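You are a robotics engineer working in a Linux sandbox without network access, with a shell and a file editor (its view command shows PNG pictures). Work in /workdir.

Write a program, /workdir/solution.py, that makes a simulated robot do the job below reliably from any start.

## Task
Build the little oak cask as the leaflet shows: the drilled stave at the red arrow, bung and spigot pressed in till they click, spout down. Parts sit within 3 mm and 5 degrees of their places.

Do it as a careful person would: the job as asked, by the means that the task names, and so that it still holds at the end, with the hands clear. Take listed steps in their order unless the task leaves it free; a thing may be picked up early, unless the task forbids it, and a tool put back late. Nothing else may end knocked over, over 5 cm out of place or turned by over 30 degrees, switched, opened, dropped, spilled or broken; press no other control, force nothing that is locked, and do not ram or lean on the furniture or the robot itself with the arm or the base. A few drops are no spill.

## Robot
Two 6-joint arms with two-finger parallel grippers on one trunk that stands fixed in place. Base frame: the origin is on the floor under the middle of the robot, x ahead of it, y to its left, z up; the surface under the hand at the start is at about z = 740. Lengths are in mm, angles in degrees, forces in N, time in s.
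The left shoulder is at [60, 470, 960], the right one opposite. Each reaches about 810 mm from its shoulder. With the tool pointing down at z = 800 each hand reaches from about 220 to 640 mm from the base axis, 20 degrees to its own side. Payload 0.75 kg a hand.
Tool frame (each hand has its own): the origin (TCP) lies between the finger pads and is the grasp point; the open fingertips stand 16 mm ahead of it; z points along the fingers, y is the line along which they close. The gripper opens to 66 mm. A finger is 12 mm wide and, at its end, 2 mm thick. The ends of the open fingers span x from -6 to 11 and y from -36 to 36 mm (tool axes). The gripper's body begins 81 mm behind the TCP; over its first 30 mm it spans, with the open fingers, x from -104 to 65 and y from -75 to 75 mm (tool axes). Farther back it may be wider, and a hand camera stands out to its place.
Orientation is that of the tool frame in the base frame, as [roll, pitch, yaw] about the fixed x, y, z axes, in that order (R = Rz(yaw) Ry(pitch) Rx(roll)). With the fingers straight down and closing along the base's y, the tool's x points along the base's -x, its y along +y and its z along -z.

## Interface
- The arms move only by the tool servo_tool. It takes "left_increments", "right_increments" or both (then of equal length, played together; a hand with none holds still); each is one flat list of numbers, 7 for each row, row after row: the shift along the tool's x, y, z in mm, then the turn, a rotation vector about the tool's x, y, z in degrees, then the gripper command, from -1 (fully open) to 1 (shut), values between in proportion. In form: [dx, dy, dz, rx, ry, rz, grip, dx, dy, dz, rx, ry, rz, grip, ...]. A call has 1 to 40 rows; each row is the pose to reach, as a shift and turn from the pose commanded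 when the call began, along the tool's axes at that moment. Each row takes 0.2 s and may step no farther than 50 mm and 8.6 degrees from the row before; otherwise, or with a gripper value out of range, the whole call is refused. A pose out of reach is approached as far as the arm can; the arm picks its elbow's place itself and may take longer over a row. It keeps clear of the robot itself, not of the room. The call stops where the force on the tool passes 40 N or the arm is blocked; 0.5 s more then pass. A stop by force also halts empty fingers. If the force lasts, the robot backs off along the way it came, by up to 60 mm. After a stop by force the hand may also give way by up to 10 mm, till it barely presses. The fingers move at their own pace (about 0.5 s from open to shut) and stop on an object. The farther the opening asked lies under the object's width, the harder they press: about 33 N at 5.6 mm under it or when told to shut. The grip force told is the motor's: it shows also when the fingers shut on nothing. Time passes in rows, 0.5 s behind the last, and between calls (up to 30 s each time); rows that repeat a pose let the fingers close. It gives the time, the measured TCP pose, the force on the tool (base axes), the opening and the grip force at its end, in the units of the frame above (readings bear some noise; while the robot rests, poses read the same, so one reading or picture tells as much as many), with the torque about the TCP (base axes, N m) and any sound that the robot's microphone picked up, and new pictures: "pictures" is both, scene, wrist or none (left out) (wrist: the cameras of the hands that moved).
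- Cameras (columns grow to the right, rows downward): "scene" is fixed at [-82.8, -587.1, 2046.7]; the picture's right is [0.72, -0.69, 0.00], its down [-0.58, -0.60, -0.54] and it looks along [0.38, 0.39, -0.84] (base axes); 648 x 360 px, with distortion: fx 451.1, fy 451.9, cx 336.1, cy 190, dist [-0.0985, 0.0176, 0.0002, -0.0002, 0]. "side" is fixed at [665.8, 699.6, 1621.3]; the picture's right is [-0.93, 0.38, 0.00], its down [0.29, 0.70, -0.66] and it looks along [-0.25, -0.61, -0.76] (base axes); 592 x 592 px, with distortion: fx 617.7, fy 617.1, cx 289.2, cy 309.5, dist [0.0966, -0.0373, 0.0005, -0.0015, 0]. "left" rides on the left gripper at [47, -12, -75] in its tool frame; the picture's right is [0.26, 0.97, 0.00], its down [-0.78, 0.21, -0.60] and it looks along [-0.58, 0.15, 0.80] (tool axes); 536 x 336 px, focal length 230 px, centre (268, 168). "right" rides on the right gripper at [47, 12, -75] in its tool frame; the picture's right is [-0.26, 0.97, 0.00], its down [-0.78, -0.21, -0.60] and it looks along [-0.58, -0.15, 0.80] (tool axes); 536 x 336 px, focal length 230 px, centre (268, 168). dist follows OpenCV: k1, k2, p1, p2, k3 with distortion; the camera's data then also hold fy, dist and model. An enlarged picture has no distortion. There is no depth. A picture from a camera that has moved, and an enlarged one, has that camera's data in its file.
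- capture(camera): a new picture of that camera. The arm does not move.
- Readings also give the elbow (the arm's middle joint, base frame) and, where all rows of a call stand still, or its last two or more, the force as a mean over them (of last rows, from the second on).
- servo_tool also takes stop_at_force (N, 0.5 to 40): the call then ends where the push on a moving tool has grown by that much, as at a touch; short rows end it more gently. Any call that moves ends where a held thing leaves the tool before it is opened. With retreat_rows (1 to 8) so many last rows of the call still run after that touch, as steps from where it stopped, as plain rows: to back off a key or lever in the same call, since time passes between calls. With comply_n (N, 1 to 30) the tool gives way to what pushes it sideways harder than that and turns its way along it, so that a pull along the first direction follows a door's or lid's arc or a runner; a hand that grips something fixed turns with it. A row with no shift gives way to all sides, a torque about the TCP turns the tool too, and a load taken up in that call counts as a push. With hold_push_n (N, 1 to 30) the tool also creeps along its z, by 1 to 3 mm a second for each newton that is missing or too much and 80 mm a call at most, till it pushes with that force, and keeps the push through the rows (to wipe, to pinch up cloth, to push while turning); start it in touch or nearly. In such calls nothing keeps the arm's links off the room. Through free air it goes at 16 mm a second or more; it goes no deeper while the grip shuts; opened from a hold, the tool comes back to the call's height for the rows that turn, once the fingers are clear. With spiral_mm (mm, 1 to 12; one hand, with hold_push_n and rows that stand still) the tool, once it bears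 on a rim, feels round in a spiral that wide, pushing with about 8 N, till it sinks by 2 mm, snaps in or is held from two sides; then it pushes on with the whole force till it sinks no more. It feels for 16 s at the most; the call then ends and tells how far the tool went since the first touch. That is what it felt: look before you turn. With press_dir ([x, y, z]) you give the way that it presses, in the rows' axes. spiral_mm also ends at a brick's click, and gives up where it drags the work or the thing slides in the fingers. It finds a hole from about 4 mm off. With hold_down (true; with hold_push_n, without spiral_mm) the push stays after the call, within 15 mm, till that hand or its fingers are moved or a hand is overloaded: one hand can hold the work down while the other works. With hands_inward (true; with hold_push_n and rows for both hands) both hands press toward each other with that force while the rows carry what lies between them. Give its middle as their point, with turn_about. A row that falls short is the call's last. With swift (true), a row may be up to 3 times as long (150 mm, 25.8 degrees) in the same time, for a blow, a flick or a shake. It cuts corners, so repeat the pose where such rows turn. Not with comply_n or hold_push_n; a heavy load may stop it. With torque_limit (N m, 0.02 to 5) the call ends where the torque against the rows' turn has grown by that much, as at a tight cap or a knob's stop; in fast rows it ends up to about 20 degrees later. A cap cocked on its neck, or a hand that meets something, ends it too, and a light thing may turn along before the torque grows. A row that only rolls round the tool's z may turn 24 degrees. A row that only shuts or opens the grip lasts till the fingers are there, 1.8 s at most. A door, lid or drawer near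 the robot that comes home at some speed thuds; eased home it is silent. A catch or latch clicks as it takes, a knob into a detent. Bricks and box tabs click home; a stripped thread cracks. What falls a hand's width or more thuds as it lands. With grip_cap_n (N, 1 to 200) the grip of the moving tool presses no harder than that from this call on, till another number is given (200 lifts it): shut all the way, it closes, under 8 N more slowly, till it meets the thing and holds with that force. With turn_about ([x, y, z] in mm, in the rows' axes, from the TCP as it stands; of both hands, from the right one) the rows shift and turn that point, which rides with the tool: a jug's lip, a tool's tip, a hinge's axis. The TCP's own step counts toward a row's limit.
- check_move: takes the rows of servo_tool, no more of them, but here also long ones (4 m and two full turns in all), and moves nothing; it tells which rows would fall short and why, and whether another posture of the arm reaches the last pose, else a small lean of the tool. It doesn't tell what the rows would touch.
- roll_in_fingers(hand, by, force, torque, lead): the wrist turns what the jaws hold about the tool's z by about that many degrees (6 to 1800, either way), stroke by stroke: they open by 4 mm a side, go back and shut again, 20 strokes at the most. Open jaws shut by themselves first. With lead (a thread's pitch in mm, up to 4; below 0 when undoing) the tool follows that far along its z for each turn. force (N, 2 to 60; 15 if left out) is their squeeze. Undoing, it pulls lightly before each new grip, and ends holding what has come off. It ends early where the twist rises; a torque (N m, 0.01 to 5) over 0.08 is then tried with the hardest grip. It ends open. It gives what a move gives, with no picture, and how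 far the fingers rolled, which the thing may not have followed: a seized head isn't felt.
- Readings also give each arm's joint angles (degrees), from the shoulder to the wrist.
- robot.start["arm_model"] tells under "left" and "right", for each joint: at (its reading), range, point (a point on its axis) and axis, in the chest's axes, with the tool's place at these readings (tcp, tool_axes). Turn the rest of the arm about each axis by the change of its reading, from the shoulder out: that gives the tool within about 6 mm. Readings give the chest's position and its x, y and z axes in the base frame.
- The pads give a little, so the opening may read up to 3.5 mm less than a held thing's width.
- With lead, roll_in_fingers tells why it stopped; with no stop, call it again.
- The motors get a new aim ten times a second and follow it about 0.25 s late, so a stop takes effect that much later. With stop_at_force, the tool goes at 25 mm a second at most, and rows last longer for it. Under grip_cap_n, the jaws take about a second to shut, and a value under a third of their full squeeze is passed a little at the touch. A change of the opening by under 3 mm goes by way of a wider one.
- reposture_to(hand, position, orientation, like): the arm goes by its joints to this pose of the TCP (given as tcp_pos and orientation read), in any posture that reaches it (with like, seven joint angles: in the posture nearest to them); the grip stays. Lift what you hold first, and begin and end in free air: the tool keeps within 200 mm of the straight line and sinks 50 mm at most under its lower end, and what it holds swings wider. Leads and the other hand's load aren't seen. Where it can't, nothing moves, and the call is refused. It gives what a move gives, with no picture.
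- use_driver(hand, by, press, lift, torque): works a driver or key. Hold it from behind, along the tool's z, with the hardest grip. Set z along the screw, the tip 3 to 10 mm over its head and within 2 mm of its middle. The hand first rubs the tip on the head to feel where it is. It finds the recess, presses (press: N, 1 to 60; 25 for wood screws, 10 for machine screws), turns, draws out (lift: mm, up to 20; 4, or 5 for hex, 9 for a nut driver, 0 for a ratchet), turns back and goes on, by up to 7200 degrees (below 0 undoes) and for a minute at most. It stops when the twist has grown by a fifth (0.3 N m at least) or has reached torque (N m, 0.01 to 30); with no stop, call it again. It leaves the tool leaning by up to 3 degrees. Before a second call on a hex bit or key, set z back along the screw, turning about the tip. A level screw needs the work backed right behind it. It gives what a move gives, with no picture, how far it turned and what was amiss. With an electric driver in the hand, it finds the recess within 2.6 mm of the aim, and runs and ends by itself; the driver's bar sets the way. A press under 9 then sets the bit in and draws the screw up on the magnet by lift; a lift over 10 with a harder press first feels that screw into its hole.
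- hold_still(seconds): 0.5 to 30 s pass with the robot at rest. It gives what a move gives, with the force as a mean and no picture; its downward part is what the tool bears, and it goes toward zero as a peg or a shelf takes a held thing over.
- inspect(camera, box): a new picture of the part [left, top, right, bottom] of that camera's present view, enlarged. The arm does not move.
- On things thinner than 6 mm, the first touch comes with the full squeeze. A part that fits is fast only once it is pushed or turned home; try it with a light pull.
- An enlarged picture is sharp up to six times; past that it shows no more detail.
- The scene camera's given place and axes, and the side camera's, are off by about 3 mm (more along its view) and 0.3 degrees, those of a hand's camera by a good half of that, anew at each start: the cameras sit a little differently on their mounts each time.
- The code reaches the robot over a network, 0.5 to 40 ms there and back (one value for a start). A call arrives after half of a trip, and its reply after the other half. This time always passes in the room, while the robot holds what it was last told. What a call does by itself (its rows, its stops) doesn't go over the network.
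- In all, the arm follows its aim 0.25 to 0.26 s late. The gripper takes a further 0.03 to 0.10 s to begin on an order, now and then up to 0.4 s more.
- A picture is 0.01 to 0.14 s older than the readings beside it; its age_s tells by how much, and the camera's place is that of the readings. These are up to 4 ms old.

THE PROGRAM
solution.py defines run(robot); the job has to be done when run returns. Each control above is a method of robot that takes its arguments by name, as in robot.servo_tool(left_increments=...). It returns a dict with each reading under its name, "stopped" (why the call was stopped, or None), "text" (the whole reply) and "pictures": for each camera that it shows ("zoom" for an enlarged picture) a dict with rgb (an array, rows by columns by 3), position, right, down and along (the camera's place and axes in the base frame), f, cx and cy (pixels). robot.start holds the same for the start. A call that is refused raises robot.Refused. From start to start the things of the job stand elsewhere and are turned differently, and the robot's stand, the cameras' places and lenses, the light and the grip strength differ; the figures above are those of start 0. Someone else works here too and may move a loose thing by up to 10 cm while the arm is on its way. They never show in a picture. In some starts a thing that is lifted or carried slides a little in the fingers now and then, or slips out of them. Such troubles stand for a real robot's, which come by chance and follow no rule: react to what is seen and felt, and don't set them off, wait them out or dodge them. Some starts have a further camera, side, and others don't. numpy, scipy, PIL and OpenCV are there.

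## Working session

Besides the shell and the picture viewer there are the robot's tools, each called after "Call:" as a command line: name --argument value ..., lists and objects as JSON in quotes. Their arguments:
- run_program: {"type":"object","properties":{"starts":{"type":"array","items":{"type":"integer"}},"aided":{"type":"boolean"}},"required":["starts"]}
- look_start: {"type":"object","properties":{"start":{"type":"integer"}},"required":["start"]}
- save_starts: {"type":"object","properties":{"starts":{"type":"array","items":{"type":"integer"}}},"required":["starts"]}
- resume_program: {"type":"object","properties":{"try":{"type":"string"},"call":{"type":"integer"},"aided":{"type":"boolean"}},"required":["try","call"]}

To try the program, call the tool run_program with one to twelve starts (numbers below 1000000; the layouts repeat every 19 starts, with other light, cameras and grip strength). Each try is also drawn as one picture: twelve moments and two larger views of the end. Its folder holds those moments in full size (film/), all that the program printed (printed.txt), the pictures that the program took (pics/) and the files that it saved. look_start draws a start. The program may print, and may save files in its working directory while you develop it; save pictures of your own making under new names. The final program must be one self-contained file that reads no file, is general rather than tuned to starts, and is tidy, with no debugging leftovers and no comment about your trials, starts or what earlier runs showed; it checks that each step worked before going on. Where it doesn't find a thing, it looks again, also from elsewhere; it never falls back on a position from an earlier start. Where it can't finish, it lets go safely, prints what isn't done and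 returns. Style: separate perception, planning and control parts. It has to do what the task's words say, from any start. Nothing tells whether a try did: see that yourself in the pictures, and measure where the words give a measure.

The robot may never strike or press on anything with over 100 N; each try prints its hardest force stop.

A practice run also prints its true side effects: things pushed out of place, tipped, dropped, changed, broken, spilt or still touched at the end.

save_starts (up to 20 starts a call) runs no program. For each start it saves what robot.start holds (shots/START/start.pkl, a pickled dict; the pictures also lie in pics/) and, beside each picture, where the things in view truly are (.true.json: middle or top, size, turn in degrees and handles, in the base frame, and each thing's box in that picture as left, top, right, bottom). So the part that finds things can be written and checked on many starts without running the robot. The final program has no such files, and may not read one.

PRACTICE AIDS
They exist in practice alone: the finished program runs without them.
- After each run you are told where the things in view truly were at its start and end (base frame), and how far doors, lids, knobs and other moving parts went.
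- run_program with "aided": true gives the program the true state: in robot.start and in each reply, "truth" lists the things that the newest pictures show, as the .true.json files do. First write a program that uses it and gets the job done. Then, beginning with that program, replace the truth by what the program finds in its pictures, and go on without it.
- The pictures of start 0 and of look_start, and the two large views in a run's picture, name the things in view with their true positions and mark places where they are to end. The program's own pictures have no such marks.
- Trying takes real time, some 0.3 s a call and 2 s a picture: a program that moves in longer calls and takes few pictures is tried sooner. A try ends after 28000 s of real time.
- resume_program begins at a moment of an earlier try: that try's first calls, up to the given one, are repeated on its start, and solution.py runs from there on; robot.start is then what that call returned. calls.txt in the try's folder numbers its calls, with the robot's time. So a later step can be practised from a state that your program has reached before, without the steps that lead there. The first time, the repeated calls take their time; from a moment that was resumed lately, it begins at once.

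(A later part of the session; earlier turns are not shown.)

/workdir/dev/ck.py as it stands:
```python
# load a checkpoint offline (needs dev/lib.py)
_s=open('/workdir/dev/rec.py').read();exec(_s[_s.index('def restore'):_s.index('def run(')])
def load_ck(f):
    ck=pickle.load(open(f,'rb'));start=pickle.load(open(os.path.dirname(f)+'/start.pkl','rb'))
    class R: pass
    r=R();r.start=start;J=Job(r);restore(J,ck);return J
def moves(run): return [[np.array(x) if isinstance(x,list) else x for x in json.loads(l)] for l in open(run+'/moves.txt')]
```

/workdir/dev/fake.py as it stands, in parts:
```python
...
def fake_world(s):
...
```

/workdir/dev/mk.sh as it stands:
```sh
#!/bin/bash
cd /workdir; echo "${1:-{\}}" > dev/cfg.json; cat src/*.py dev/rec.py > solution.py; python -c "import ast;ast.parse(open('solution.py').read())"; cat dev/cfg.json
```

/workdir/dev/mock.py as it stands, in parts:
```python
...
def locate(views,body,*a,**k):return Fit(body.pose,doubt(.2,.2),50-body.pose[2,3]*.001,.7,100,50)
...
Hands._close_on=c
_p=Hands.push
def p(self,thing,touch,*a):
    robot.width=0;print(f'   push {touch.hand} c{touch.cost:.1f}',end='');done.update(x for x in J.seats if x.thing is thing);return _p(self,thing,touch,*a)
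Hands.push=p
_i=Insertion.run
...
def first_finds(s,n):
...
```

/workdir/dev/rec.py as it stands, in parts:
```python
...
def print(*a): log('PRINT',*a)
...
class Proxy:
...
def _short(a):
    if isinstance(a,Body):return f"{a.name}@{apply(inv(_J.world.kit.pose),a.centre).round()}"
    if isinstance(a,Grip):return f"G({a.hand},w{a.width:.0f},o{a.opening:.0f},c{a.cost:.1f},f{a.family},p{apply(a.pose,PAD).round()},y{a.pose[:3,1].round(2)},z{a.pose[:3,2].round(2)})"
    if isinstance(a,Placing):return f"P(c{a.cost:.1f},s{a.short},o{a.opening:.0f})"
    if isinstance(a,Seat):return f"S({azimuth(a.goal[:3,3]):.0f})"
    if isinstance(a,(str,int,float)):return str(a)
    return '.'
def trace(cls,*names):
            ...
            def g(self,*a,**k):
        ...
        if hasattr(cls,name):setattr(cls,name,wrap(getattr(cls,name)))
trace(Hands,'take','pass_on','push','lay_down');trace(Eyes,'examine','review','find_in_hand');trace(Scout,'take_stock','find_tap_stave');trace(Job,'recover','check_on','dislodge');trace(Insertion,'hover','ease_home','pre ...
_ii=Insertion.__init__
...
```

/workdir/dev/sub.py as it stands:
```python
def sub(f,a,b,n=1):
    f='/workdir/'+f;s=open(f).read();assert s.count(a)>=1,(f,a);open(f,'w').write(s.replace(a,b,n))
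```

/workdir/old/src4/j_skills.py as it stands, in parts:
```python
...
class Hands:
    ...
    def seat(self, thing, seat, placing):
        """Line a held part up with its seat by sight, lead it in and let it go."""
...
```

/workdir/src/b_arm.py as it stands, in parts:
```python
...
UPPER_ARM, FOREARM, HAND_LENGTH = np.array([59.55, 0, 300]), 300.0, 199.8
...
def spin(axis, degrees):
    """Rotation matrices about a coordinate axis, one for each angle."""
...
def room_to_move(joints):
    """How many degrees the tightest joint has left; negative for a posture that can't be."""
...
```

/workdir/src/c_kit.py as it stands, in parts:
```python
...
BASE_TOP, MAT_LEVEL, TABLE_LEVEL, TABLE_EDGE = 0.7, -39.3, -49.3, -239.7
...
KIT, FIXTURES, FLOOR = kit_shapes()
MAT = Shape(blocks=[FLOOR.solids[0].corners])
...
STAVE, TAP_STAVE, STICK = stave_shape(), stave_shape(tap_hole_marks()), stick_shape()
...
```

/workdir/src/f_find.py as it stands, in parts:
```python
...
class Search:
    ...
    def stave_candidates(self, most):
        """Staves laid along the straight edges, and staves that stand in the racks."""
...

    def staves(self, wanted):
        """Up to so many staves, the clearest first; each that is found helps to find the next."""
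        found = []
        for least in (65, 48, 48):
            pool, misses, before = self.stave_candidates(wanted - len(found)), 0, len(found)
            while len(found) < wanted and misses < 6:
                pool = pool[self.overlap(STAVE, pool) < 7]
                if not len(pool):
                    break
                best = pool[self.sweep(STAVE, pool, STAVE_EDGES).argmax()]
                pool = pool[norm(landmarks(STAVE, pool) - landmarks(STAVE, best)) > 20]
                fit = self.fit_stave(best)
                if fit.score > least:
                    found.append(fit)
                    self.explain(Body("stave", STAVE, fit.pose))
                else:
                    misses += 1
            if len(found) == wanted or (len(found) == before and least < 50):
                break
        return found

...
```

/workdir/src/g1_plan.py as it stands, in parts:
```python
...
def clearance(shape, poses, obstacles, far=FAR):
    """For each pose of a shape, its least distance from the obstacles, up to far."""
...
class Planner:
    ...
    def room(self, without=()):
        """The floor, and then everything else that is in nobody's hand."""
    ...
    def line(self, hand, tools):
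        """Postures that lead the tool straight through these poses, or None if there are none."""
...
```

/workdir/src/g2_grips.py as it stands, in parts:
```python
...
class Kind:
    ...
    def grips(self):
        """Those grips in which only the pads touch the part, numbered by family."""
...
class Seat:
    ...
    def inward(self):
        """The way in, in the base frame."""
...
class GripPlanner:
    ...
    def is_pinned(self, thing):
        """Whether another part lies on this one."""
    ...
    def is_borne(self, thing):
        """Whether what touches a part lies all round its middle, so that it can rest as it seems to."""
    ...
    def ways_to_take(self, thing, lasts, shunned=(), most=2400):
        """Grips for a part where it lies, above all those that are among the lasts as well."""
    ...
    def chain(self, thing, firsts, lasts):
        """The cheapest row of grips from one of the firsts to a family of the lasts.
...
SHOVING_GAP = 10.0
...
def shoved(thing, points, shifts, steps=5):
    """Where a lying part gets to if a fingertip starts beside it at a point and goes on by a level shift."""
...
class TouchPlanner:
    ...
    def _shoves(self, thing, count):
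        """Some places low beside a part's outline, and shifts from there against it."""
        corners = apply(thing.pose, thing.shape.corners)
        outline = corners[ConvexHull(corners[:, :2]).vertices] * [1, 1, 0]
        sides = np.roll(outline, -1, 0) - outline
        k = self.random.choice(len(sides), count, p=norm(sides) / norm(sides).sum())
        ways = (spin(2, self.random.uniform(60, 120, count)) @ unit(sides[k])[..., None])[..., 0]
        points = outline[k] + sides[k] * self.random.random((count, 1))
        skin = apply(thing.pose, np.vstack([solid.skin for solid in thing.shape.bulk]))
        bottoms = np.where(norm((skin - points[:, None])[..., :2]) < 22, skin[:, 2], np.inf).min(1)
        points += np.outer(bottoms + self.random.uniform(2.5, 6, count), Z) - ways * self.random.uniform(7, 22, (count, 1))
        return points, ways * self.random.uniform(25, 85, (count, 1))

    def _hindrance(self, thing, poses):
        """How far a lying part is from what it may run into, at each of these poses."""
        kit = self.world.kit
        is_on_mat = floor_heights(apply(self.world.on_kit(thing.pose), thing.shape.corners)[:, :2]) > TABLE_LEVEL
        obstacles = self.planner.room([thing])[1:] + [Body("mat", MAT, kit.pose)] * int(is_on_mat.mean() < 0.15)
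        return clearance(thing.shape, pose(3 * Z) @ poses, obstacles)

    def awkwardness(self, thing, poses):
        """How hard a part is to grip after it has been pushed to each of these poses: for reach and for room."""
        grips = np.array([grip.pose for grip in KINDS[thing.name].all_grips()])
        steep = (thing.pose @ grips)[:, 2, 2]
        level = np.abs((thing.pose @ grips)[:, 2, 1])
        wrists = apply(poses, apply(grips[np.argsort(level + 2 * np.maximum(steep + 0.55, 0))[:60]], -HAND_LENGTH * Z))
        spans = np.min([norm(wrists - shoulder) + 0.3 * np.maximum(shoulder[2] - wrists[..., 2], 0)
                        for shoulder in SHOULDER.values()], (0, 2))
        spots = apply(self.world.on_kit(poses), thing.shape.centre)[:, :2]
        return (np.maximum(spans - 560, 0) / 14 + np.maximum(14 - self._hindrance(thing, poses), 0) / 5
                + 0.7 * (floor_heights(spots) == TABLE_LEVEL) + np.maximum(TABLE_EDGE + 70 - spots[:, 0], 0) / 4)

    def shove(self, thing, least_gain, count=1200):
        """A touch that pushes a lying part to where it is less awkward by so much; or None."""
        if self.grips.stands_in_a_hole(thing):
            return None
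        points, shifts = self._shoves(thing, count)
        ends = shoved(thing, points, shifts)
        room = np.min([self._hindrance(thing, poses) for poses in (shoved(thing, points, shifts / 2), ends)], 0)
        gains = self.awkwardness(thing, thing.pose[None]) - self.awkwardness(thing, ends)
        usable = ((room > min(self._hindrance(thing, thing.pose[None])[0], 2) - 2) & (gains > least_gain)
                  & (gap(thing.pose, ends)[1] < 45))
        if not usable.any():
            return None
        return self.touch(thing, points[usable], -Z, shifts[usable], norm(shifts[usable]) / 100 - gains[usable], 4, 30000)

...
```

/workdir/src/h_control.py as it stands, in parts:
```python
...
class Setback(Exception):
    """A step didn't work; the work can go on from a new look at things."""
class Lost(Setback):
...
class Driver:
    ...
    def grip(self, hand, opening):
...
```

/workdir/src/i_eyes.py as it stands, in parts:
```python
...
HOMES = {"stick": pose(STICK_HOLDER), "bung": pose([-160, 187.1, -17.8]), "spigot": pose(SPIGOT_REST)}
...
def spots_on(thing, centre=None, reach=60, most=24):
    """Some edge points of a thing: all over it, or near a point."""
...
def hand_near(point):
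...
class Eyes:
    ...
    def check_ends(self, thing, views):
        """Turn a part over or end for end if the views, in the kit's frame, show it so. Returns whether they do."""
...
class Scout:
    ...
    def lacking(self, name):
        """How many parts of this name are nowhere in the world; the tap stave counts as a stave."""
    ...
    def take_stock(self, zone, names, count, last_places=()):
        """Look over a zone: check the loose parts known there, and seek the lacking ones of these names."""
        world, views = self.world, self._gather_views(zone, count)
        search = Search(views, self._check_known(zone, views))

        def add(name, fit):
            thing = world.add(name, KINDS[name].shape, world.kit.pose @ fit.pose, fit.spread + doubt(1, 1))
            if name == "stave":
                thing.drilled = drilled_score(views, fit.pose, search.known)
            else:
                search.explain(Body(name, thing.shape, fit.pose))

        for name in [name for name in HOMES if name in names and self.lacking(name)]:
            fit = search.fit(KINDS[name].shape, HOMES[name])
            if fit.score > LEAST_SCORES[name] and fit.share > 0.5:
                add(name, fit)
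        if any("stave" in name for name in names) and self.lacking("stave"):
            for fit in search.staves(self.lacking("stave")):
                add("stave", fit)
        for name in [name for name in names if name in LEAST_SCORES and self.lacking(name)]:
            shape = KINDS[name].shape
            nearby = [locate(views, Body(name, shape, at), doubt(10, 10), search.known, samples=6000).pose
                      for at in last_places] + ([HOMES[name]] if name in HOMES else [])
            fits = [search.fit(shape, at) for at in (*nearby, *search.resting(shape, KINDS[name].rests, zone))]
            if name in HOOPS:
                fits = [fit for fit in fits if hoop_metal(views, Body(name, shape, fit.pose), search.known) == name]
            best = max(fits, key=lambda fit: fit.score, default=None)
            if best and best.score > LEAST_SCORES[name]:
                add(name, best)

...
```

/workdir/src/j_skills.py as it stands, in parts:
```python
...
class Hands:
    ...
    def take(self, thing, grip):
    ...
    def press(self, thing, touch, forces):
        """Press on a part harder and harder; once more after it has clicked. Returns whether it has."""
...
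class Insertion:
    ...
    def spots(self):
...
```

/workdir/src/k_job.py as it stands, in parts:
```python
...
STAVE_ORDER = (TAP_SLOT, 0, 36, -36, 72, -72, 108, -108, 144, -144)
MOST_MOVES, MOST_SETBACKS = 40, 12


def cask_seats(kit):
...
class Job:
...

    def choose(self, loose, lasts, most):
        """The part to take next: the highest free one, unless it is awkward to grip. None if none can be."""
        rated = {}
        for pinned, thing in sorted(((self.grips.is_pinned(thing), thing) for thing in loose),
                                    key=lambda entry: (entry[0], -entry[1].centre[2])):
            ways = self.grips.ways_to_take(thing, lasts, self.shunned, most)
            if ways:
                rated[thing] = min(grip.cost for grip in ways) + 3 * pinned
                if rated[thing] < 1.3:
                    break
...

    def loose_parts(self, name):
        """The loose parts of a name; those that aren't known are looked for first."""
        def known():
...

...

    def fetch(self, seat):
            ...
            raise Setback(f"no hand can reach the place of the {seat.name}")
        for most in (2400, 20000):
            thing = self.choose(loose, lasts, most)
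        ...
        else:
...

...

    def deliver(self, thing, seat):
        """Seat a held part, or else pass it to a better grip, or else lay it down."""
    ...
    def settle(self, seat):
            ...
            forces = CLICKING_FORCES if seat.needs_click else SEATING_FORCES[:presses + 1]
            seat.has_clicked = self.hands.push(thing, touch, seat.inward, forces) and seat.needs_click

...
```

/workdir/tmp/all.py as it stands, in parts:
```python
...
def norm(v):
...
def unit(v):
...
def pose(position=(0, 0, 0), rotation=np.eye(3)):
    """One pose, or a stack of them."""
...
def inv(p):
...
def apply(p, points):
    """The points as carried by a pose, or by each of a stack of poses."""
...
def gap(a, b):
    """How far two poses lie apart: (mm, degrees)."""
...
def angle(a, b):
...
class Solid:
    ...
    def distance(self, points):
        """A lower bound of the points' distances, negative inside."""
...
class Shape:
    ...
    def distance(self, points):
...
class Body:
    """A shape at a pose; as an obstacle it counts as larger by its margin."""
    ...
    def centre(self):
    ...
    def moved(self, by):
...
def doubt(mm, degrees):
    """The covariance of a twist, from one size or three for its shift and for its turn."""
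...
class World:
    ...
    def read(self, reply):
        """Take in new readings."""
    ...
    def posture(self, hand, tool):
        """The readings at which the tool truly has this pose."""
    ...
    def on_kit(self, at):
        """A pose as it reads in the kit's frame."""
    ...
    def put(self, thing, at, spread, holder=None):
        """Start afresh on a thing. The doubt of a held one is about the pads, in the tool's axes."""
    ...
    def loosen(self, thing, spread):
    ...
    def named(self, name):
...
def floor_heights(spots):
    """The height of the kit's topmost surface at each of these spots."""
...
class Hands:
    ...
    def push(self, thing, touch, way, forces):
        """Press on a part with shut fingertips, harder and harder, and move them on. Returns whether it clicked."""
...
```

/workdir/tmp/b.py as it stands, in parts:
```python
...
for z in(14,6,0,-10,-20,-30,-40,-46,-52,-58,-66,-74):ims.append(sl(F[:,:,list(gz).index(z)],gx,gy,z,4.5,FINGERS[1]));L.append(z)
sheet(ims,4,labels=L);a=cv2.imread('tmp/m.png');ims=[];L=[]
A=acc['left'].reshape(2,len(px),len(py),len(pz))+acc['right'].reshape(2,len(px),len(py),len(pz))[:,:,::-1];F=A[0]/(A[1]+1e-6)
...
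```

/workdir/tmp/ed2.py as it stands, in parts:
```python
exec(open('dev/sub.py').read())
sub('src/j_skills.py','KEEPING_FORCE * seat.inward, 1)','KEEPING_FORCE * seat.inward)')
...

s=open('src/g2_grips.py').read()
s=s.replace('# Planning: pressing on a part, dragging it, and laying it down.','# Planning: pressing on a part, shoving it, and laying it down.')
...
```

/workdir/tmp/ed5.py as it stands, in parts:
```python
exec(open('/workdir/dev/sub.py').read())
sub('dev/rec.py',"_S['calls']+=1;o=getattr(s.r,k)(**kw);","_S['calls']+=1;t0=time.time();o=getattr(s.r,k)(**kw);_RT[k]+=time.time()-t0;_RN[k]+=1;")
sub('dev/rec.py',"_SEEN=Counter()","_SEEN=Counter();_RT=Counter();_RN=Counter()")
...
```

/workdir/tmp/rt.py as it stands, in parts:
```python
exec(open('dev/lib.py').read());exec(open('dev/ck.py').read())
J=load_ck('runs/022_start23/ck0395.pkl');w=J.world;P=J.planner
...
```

```bash
cd /workdir; cat > tmp/ed3.py <<'E'
exec(open('dev/sub.py').read())
s=open('src/k_job.py').read()
a=s.index('    def choose(self');b=s.index('    def loose_parts')
s=s[:a]+'''    def choose(self, loose, lasts):
        """The part to take next: the highest free one, unless it is awkward to grip or has given trouble."""
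        rated = {}
        for pinned, thing in sorted(((self.grips.is_pinned(thing), thing) for thing in loose),
                                    key=lambda entry: (entry[0], -entry[1].centre[2])):
            costs = [grip.cost for grip in self.grips.ways_to_take(thing, lasts, self.shunned)]
            rated[thing] = min([*costs, 6]) + 6 * pinned + 3 * self.tally[thing]
            if rated[thing] < 1.3:
                break
        return min(rated, key=rated.get)

'''+s[b:]
a=s.index('        for most in (2400, 20000):');b=s.index('    def deliver')
s=s[:a]+'''        thing = self.choose(loose, lasts)
        self.check_on(thing)
        firsts = (self.grips.ways_to_take(thing, lasts, self.shunned)
                  or self.grips.ways_to_take(thing, lasts, self.shunned, 20000))
        plan = self.grips.chain(thing, firsts, lasts)
        if not plan or plan[1].cost > AWKWARD + 0.5 * self.tally["shoves"]:
            touch = self.touches.shove(thing, 1.0 if plan else 0.3 - self.tally[thing])
            if touch:
                self.tally["shoves"] += 1
                self.hands.shove(thing, touch)
                return self.check_on(thing, 2)
        if not plan:
            self.tally[thing] += 1
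            raise Setback(f"the {thing.name} can be neither gripped nor pushed")
        self.shunned.append(thing.pose @ plan[1].pose)
        self.tally["passes"] = 0
        self.hands.take(thing, plan[1])

    def check_on(self, thing, count=1):
        """Make sure of where a loose part lies; with a further view if it seems to have moved."""
        before = thing.pose
        self.world.loosen(thing, doubt(1.5, 1.5))
        studies = self.eyes.studies(thing, hand_near(thing.centre), spots_on(thing))
        views = first_finds(studies, 1)
        if views and (count > 1 or self.tally["setbacks"] or np.any(np.array(gap(before, thing.pose)) > (5, 6))):
            count = 2
            views += first_finds(studies, 1)
        if len(views) < count:
            raise Lost(thing)
        self.eyes.check_ends(thing, views)
        if norm(thing.centre - apply(before, thing.shape.centre)) > 5 and not self.grips.is_borne(thing):
            raise Lost(thing)

'''+s[b:]
s=s.replace('seat.has_clicked = self.hands.push(thing, touch, seat.inward, forces) and seat.needs_click','seat.has_clicked = self.hands.press(thing, touch, forces) and seat.needs_click')
s=s.replace('MOST_MOVES, MOST_SETBACKS = 40, 12\n','MOST_MOVES, MOST_SETBACKS = 40, 12\nAWKWARD = 3.0\n')
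open('src/k_job.py','w').write(s)
sub('src/f_find.py','''    def staves(self, wanted):
        """Up to so many staves, the clearest first; each that is found helps to find the next."""
        found = []
        for least in (65, 48, 48):
            pool, misses, before = self.stave_candidates(wanted - len(found)), 0, len(found)
''','''    def staves(self, wanted, hints=()):
        """Up to so many staves, the clearest first; each that is found helps to find the next."""
        found = []
        for least in (65, 48, 48):
            pool, misses, before = np.array([*self.stave_candidates(wanted - len(found)), *hints]), 0, len(found)
''')
sub('src/i_eyes.py','''        for name in [name for name in HOMES if name in names and self.lacking(name)]:''','''        def near_last_places(shape):
            return [locate(views, Body("", shape, at), doubt(10, 10), search.known, samples=6000).pose for at in last_places]

        for name in [name for name in HOMES if name in names and self.lacking(name)]:''')
sub('src/i_eyes.py','search.staves(self.lacking("stave"))','search.staves(self.lacking("stave"), near_last_places(STAVE))')
sub('src/i_eyes.py','''            nearby = [locate(views, Body(name, shape, at), doubt(10, 10), search.known, samples=6000).pose
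                      for at in last_places] + ([HOMES[name]] if name in HOMES else [])
''','''            nearby = near_last_places(shape) + ([HOMES[name]] if name in HOMES else [])
''')
sub('dev/rec.py',"trace(Hands,'take','pass_on','push','lay_down')","trace(Hands,'take','pass_on','press','shove','lay_down');trace(Mover,'_get_clear')")
sub('dev/rec.py',"    if isinstance(a,Seat)","    if isinstance(a,Touch):return f'T({a.hand},p{a.point.round()},s{a.shift.round()},z{a.pose[:3,2].round(2)})'\n    if isinstance(a,Seat)")
sub('dev/mock.py','_p=Hands.push','_p=Hands.press');sub('dev/mock.py','Hands.push=p','Hands.press=p')
E
python3 tmp/ed3.py; cat dev/mock.py; grep -h " take " runs/022_start*/log.txt | grep -v stave | sed -E 's/.* take ([a-z ]+)@.*,c([0-9.]+),f.*/\1 \2/' | sort | tr '\n' ';'
```

```text
# offline dry run of the whole job: ideal arms, belief = truth.  usage: mock.py layout [first seat] [press]
exec(open('/workdir/dev/lib.py').read());exec(open('/workdir/dev/fake.py').read())
import traceback
s=int(sys.argv[1]);first=int(sys.argv[2]) if len(sys.argv)>2 else 0;PRESS=len(sys.argv)>3
st=pickle.load(open(f'/workdir/shots/{s}/start.pkl','rb'))
class Mock:
    class Refused(Exception):pass
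    start=st;t=0;calls=0;pics=0;width=0
    def __init__(m):
        m.q=dict(REST);m.cmd={h:forward(h,REST[h])[0] for h in HANDS};m.w={h:66. for h in HANDS}
    def reply(m):
        r=dict(stopped=None,text='',clock=m.t);m.calls+=1
        for h in HANDS:
            p=forward(h,m.q[h])[0];r.update({h+'_tcp_pos':p[:3,3],h+'_orientation':Rotation.from_matrix(p[:3,:3]).as_euler('xyz',degrees=True),h+'_gripper_width':m.w[h],h+'_force':[0,0,0]})
        return r
    def servo_tool(m,**k):
        (key,inc),=k.items();h=key.split('_')[0];R=np.reshape(inc,(-1,7));assert len(R)<=40 and np.abs(R[:,6]).max()<=1
        P=pose(R[:,:3],rot(R[:,3:6]));mm,dg=gap(np.vstack([np.eye(4)[None],P[:-1]]),P)
        if mm.max()>50 or dg.max()>8.6:raise m.Refused(f'step {mm.max()} {dg.max()}')
        for p in P:
            a=backward(h,m.cmd[h]@p);m.q[h]=np.clip(m.q[h],a-FRICTION_LAG,a+FRICTION_LAG)
        m.cmd[h]=m.cmd[h]@P[-1];m.t+=.2*len(R)+.5;o=(1-R[-1,6])*33
        m.w[h]=o if o>1 else (m.w[h] if J.world.held_by(h) else m.width);return m.reply()
    def reposture_to(m,hand,**k):m.cmd[hand]=forward(hand,m.q[hand])[0];return m.reply()
robot=Mock();J=Job(robot);w=J.world;f=fake_world(s);w.kit.anchor=f.kit.anchor;w.read(robot.reply());J.mover.aim=dict(w.joints)
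for t in f.things[1:]:w.add(t.name,t.shape,t.pose,doubt(1,1))
if not w.named('bung'):w.add('bung',BUNG,w.kit.pose@HOMES['bung'],doubt(1,1))
J.planner.unseen_height=12
def pic(self,c,around=None):robot.pics+=1;return self.outlook(c)
Driver.picture=pic
World.measure=lambda self,name,view,thing,*a,**k:Fit(thing.pose,doubt(.2,.2),50,.7,100,50)
World.doubt_between=lambda *a:.3
def locate(views,body,*a,**k):return Fit(body.pose,doubt(.2,.2),50-body.pose[2,3]*.001,.7,100,50)
Eyes.check_ends=lambda *a:False
done=set()
def fis(self,seat,views):
    h=0
    if PRESS and seat not in done and not seat.is_filled:
        h=seat.perches[1] if seat.name not in HOOPS else seat.engage-(150-73 if seat.name=='iron hoop' else 150-123.3 if seat.name=='steel hoop' else 8)
    return Fit(w.on_kit(seat.at(h)),doubt(.2,.2),50,.7,100)
Eyes._fit_in_seat=fis
_c=Hands._close_on
def c(self,thing,grip):
    robot.width=grip.width-1;print(f'   grip {grip.hand} c{grip.cost:.1f} f{grip.family} w{grip.width:.0f}',end='');return _c(self,thing,grip)
Hands._close_on=c
_p=Hands.press
def p(self,thing,touch,*a):
    robot.width=0;print(f'   push {touch.hand} c{touch.cost:.1f}',end='');done.update(x for x in J.seats if x.thing is thing);return _p(self,thing,touch,*a)
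Hands.press=p
_i=Insertion.run
def i(self):print(f'   insert {self.hand} c{self.placing.cost:.1f} s{self.placing.short:.1f} o{self.placing.opening:.0f} tilt{angle(self.tool_at(0)[:3,2],-Z):.0f}',end='');return _i(self)
Insertion.run=i
_l=Driver.lean
def l(self,hand,tool,point,force):
    r=_l(self,hand,tool,point,0*force);self.clicks+=norm(force)>10;return r
Driver.lean=l
_ff=first_finds
def first_finds(s,n):
    r=_ff(s,n)
    if len(r)<n:print(f' [views {len(r)}/{n}]',end='')
    return r
for k,seat in enumerate(J.seats):
    if k<first:
        t=[t for t in w.named(seat.name) if not t.seated][0];w.put(t,seat.at(0),doubt(.2,.2));seat.thing=t;w.count_as_seated(t);continue
    t0,T0=time.process_time(),robot.t;print(k,seat.name,end='')
    ok=J.persist(J.advance,seat);print(f' | {ok} cpu {time.process_time()-t0:.0f} sim {robot.t-T0:.0f}',flush=True)
    if not ok:break
    if seat is J.stages[0][-1] or seat is J.stages[1][-1]:J.persist(J.review,J.stages[seat is J.stages[1][-1]])
J.persist(J.withdraw);print('sim',round(robot.t),'calls',robot.calls,'pics',robot.pics,'cpu',round(time.process_time()))
brass hoop 0.1;brass hoop 0.2;brass hoop 0.2;brass hoop 0.4;bung 0.5;bung 0.7;bung 1.1;bung 1.3;iron hoop 0.1;iron hoop 0.4;iron hoop 0.4;iron hoop 0.4;lid 0.0;lid 0.0;lid 0.0;lid 0.3;spigot 0.0;spigot 0.0;spigot 0.0;spigot 0.5;steel hoop 0.1;steel hoop 0.1;steel hoop 0.2;steel hoop 0.2;steel hoop 0.4;stick 0.0;stick 0.0;stick 0.0;stick 0.0;stick 0.0;stick 0.0;stick 0.0;stick 0.0;stick 0.0;stick 0.0;
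```

```bash
cd /workdir; sed -i 's/ c{touch.cost:.1f}//' dev/mock.py; cat > dev/shove.py <<'E'
exec(open('dev/lib.py').read());exec(open('dev/ck.py').read());exec(open('dev/fake.py').read())
tiles=[]
def draw(w,t,seq):
    im=np.full((420,360,3),255,np.uint8)
    def px(p): p=apply(inv(w.kit.pose),p);return np.c_[(480-p[:,1])*.8,(290-p[:,0])*.8+20].astype(np.int32)
    def poly(p,c,th=1): q=px(p);cv2.polylines(im,[cv2.convexHull(q)],True,c,th)
    poly(apply(w.kit.pose,MAT.corners),(0,160,0))
    for s_ in FIXTURES.solids:poly(apply(w.kit.pose,s_.corners),(150,150,150))
    for o in w.things[1:]:
        if o is not t:poly(apply(o.pose,o.shape.corners),(200,200,200))
    for k,(p,tl,sh) in enumerate(seq):
        c=[(0,0,0),(255,0,0),(0,0,255),(200,0,200),(0,150,150),(150,150,0),(0,0,0)][k]
        poly(apply(p,t.shape.corners),c)
        if tl is not None:
            a=apply(tl,np.array([[4,0,15.5],[4,0,-40]]));q=px(np.vstack([a,a[:1]+sh]));cv2.line(im,tuple(q[0]),tuple(q[1]),c,3);cv2.arrowedLine(im,tuple(q[0]),tuple(q[2]),c,1)
    tiles.append(im)
def trial(w,t,tag):
    P=Planner(w);P.unseen_height=12;G=GripPlanner(P);T=TouchPlanner(G);seq=[];out=[]
    for k in range(6):
        t0=time.time();c=min([g.cost for g in G.ways_to_take(t,[],most=6000)],default=99);out.append(f'c{c:.1f} a{T.awkwardness(t,t.pose[None])[0]:.1f} borne{int(G.is_borne(t))}')
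        tc=T.shove(t,1 if c<99 else .3) if c>3+.5*k else None
        if not tc:seq.append((t.pose,None,None));break
        sh=t.pose[:3,:3]@tc.shift;seq.append((t.pose,t.pose@tc.pose,sh));out.append(f'[{tc.hand[0]} {norm(sh):.0f}mm tilt{angle((t.pose@tc.pose)[:3,2],-Z):.0f} room{room_to_move(w.posture(tc.hand,t.pose@tc.pose)):.0f} {time.time()-t0:.0f}s]')
        w.put(t,shoved(t,apply(t.pose,tc.point),sh),doubt(1,1))
    print(tag,*out,flush=True);draw(w,t,seq)
for s,xy in ((7,(93,183)),(9,(185,111)),(14,(105,216)),(15,(106,227))):
    w=fake_world(s);t=min(w.things,key=lambda t:norm(apply(inv(w.kit.pose),t.centre)[:2]-xy))
    w.things=[x for x in w.things if 'stave' not in x.name or x is t];trial(w,t,s)
for r,c in ((26,700),(28,590),(33,860),(34,790)):
    f=sorted(x for x in glob.glob(f'runs/022_start{r}/ck*.pkl') if int(x[-8:-4])>=c)[0]
    w=load_ck(f).world;t=[t for t in w.named('stave') if not t.seated][0];trial(w,t,r)
cv2.imwrite('tmp/m.png',np.vstack([np.hstack(tiles[:4]),np.hstack(tiles[4:])])[...,::-1])
E
timeout 550 python -u dev/shove.py
```

```text
7 c3.4 a2.1 borne1 [l 32mm tilt18 room21 10s] c2.4 a0.0 borne1
9 c4.7 a6.6 borne1
14 c3.6 a3.3 borne1 [l 58mm tilt40 room13 6s] c1.1 a0.7 borne0
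15 c6.5 a5.4 borne1 [l 54mm tilt32 room10 5s] c2.7 a1.2 borne1
26 c1.4 a1.6 borne1
28 c99.0 a7.9 borne1 [l 32mm tilt44 room5 2s] c99.0 a6.6 borne1 [l 29mm tilt39 room11 4s] c99.0 a6.3 borne1
33 c6.3 a2.6 borne1 [l 76mm tilt22 room14 8s] c6.2 a0.7 borne1
34 c99.0 a7.1 borne1 [l 55mm tilt32 room9 2s] c9.8 a5.3 borne1
```

View /workdir/tmp/m.png

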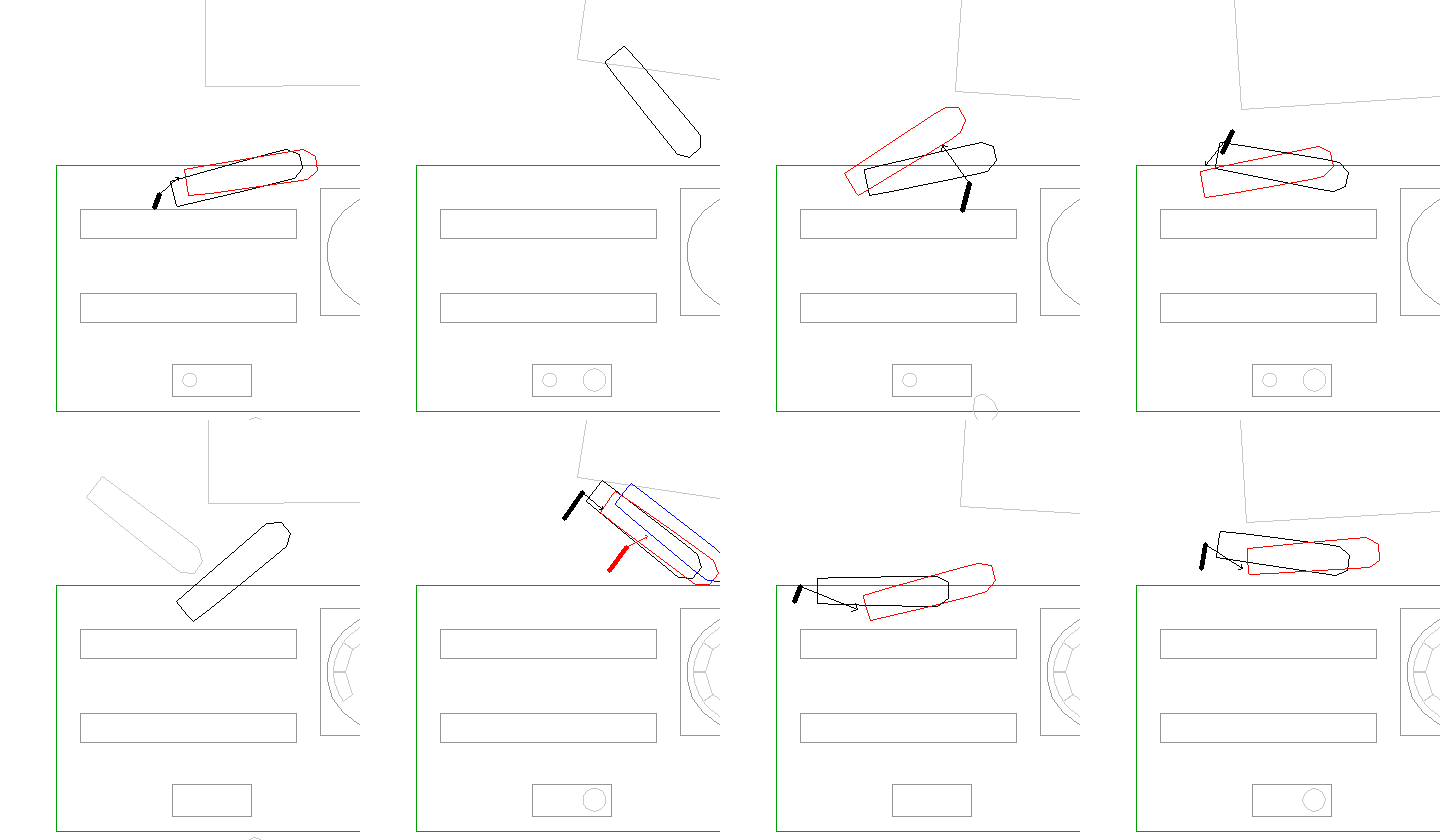

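```bash
cd /workdir; cat > tmp/ed4.py <<'E'
exec(open('dev/sub.py').read())
sub('src/g2_grips.py','''        """Some places low beside a part's outline, and shifts from there against it."""''','''        """Some places low beside a part's outline, the ways square to it there, and shifts against it."""''')
sub('src/g2_grips.py','''        ways = (spin(2, self.random.uniform(60, 120, count)) @ unit(sides[k])[..., None])[..., 0]
''','''        inward = np.cross(Z, unit(sides[k]))
        ways = unit(inward + unit(sides[k]) * self.random.uniform(-0.6, 0.6, (count, 1)))
''')
sub('src/g2_grips.py','''        return points, ways * self.random.uniform(25, 85, (count, 1))''','''        return points, inward, ways * self.random.uniform(25, 85, (count, 1))''')
sub('src/g2_grips.py','''        points, shifts = self._shoves(thing, count)
''','''        points, inward, shifts = self._shoves(thing, count)
''')
sub('src/g2_grips.py','''        usable = ((room > min(self._hindrance(thing, thing.pose[None])[0], 2) - 2) & (gains > least_gain)
                  & (gap(thing.pose, ends)[1] < 45))
''','''        gains -= 1.5 * np.abs(inward @ thing.pose[:3, 2])
        skew = angle(shifts, ((ends @ inv(thing.pose))[:, :3, :3] @ inward[..., None])[..., 0])
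        usable = (room > min(self._hindrance(thing, thing.pose[None])[0], 2) - 2) & (gains > least_gain) & (skew < 38)
''')
E
python3 tmp/ed4.py; timeout 300 python -u dev/shove.py & (timeout 500 python -u dev/mock.py 15 9 press | cut -c1-250); wait
```

```text
7 c3.4 a2.1 borne1 [l 27mm tilt27 room14 13s] c1.7 a0.0 borne1
9 c4.7 a6.6 borne1
14 c3.6 a3.3 borne1 [l 49mm tilt39 room12 6s] c1.3 a0.7 borne0
15 c6.5 a5.4 borne1 [l 46mm tilt31 room8 5s] c3.7 a1.7 borne1 [l 39mm tilt30 room16 7s] c1.8 a0.3 borne1
26 c1.4 a1.6 borne1
28 c99.0 a7.9 borne1 [l 32mm tilt40 room10 2s] c99.0 a7.0 borne1
33 c6.3 a2.6 borne1 [l 25mm tilt29 room8 8s] c6.5 a0.7 borne1
34 c99.0 a7.1 borne1 [l 57mm tilt34 room10 3s] c9.7 a5.3 borne1
9 stave   grip left c0.2 f57 w36   grip right c1.7 f417 w9   insert right c1.8 s4.0 o22 tilt45   push left | True cpu 23 sim 98
10 stave   grip left c2.0 f-1 w33   grip right c4.0 f59 w36   grip left c1.7 f428 w9   insert left c0.6 s0.0 o22 tilt30   push left | True cpu 22 sim 113
11 iron hoop   grip right c0.4 f15 w3   insert right c1.5 s121.3 o16 tilt45   push left | True cpu 14 sim 66
12 steel hoop   grip right c0.4 f15 w3   insert right c2.1 s68.3 o16 tilt45   push left | True cpu 15 sim 67
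13 brass hoop   grip right c0.4 f15 w3   insert right c1.9 s18.0 o16 tilt45   push left | True cpu 10 sim 67
14 lid   grip right c0.0 f8 w40   insert right c0.3 s0.0 o52 tilt45   push left | True cpu 12 sim 89
15 bung   grip left c0.8 f35 w28   insert left c0.1 s0.0 o40 tilt60 | True cpu 9 sim 53
16 spigot   grip left c0.1 f34 w15   insert left c0.2 s0.0 o28 tilt60 | True cpu 6 sim 44
sim 642 calls 236 pics 186 cpu 129
```

View /workdir/tmp/m.png

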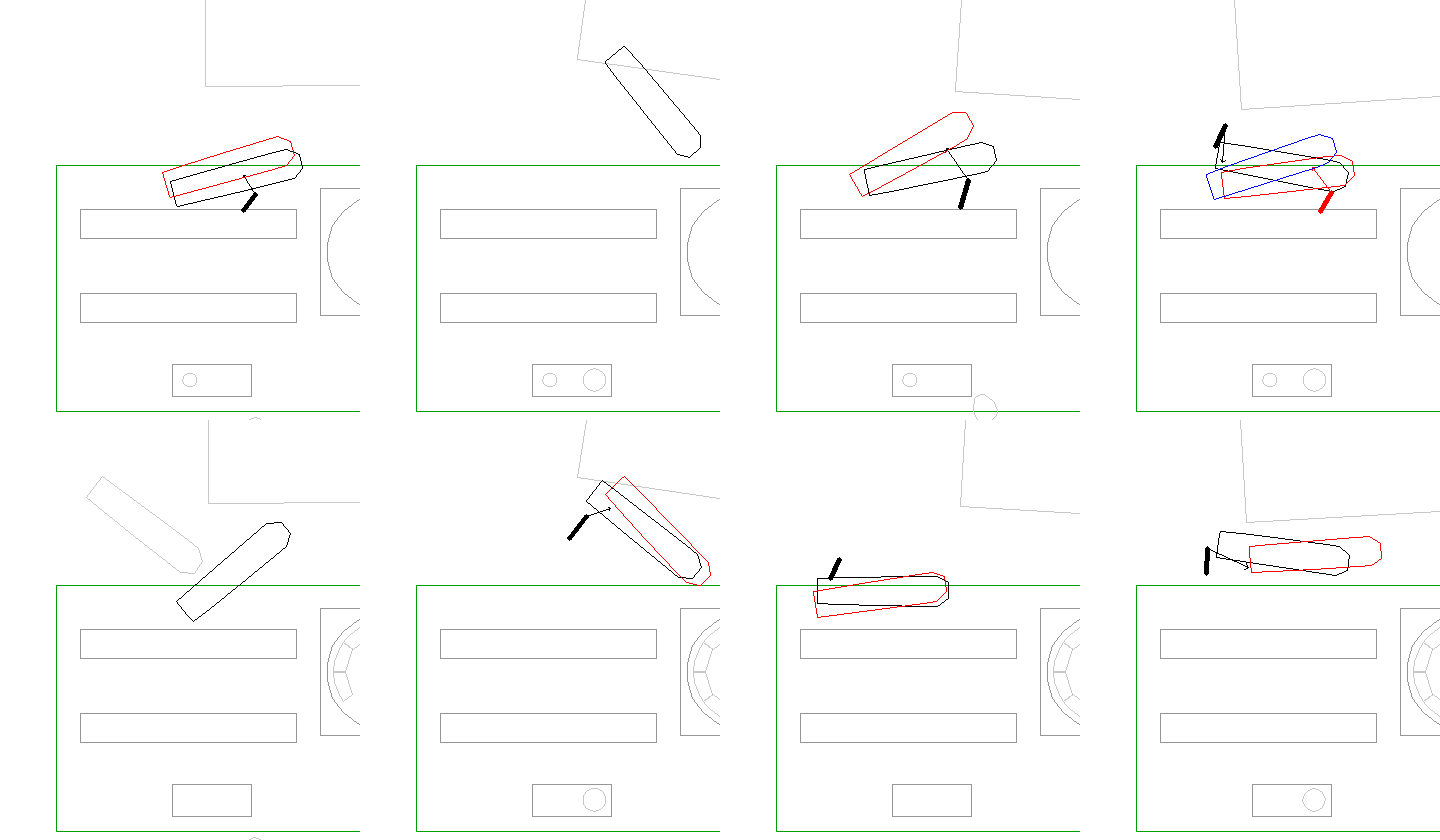

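```bash
cd /workdir; cat > tmp/ed5.py <<'E'
exec(open('dev/sub.py').read())
sub('src/g2_grips.py','''        gains -= 1.5 * np.abs(inward @ thing.pose[:3, 2])
''','''        toward_end = np.abs((points + SHOVING_GAP * unit(shifts) - thing.centre) @ thing.pose[:3, 2])
        gains -= np.clip((toward_end - 55) / 10, 0, 1.8)
''')
sub('src/g2_grips.py','''        spots = apply(self.world.on_kit(poses), thing.shape.centre)[:, :2]
        return (np.maximum(spans - 560, 0) / 14 + np.maximum(14 - self._hindrance(thing, poses), 0) / 5
                + 0.7 * (floor_heights(spots) == TABLE_LEVEL) + np.maximum(TABLE_EDGE + 70 - spots[:, 0], 0) / 4)
''','''        to_edge = apply(self.world.on_kit(poses), thing.shape.centre)[:, 0] - TABLE_EDGE
        return (np.maximum(spans - 560, 0) / 14 + np.maximum(14 - self._hindrance(thing, poses), 0) / 5
                + 4 * np.maximum(self._share_off_mat(thing, poses) - 0.4, 0) + np.maximum(70 - to_edge, 0) / 4)
''')
sub('src/g2_grips.py','''    def _hindrance(self, thing, poses):
        """How far a lying part is from what it may run into, at each of these poses."""
        kit = self.world.kit
        is_on_mat = floor_heights(apply(self.world.on_kit(thing.pose), thing.shape.corners)[:, :2]) > TABLE_LEVEL
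        obstacles = self.planner.room([thing])[1:] + [Body("mat", MAT, kit.pose)] * int(is_on_mat.mean() < 0.15)
        return clearance(thing.shape, pose(3 * Z) @ poses, obstacles)
''','''    def _share_off_mat(self, thing, poses):
        points = apply(self.world.on_kit(poses), thing.shape.points[::7])
        return (MAT.distance(points * [1, 1, 0] + (MAT_LEVEL - 1) * Z) > 0).mean(-1)

    def _hindrance(self, thing, poses):
        """How far a lying part is from what it may run into, at each of these poses."""
        obstacles = self.planner.room([thing])[1:]
        if self._share_off_mat(thing, thing.pose) > 0.88:
            obstacles.append(Body("mat", MAT, self.world.kit.pose))
        return clearance(thing.shape, pose(3 * Z) @ poses, obstacles)
''')
sub('src/g2_grips.py','''        steep = (thing.pose @ grips)[:, 2, 2]
        level = np.abs((thing.pose @ grips)[:, 2, 1])
        wrists = apply(poses, apply(grips[np.argsort(level + 2 * np.maximum(steep + 0.55, 0))[:60]], -HAND_LENGTH * Z))
''','''        _, slope, rise = (thing.pose @ grips)[:, 2, :3].T
        from_above = grips[np.argsort(np.abs(slope) + 2 * np.maximum(rise + 0.55, 0))[:60]]
        wrists = apply(poses, apply(from_above, -HAND_LENGTH * Z))
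''')
E
python3 tmp/ed5.py; timeout 300 python -u dev/shove.py; dev/mk.sh '{"limit":5000}'
```

```text
7 c3.4 a2.1 borne1 [l 27mm tilt23 room11 11s] c1.7 a0.3 borne1
9 c4.7 a8.3 borne1
14 c3.6 a3.4 borne1 [l 50mm tilt39 room12 6s] c1.2 a1.0 borne1
15 c6.5 a5.6 borne1 [l 37mm tilt26 room7 5s] c3.4 a2.2 borne1
26 c1.4 a2.0 borne1
28 c99.0 a9.6 borne1 [l 37mm tilt46 room6 1s] c99.0 a8.9 borne1
33 c6.3 a2.6 borne1 [l 25mm tilt26 room8 4s] c6.5 a0.7 borne1
34 c99.0 a8.8 borne1
{"limit":5000}
```

View /workdir/tmp/m.png

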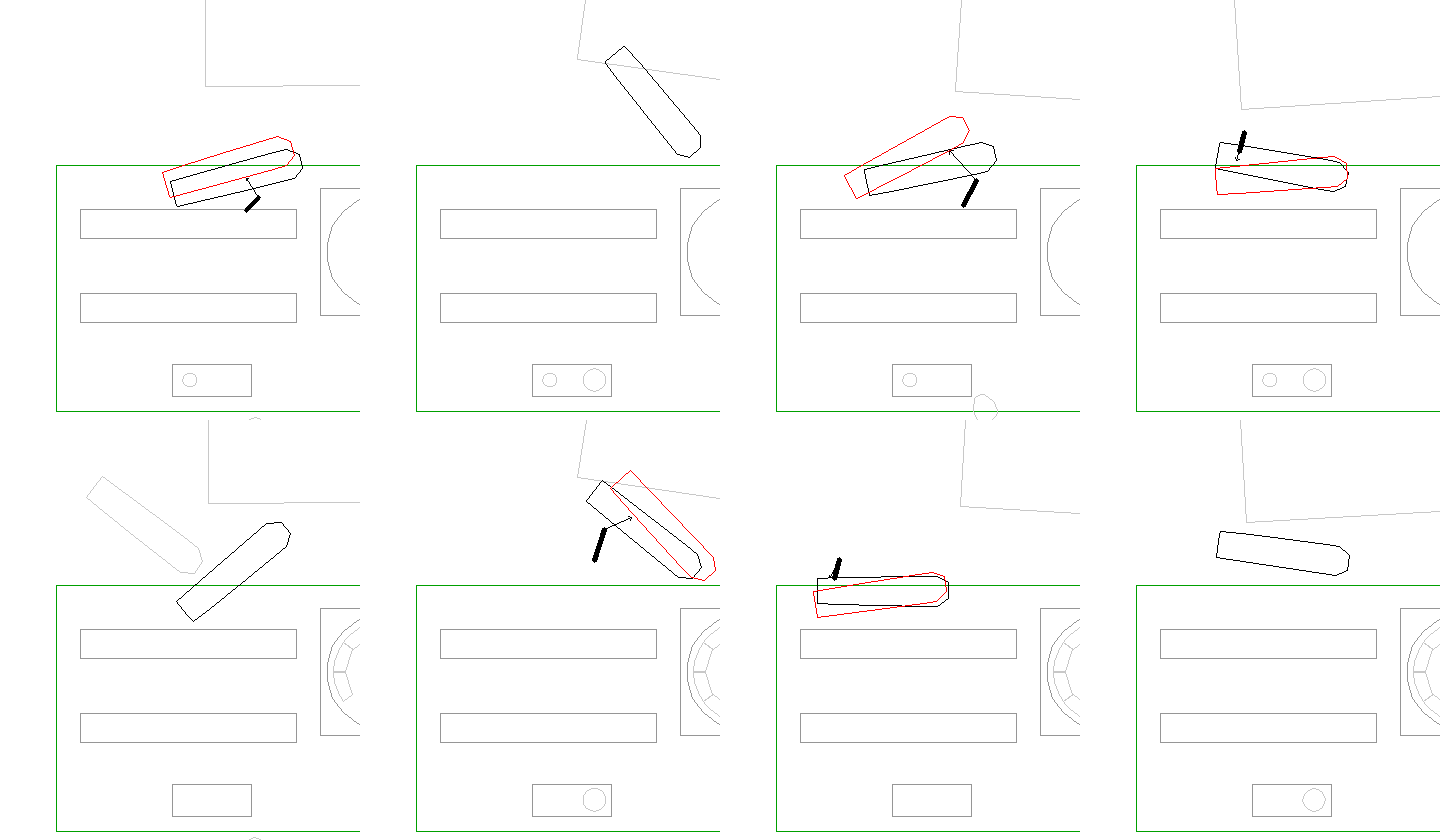

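```bash
cd /workdir; sed -i 's/thing.pose\[None\])\[0\], 2) - 2)/thing.pose[None])[0], 6) - 2)/' src/g2_grips.py; grep -n "6) - 2)" src/g2_grips.py; dev/mk.sh '{"limit":5000}'; python3 -c "import ast;ast.parse(open('solution.py').read())"; cp -r src old/src11; df -h /workdir | tail -1
```

```text
564:        usable = (room > min(self._hindrance(thing, thing.pose[None])[0], 6) - 2) & (gains > least_gain) & (skew < 38)
{"limit":5000}
/dev/vda        252G  5.4G   76G   7% /
```

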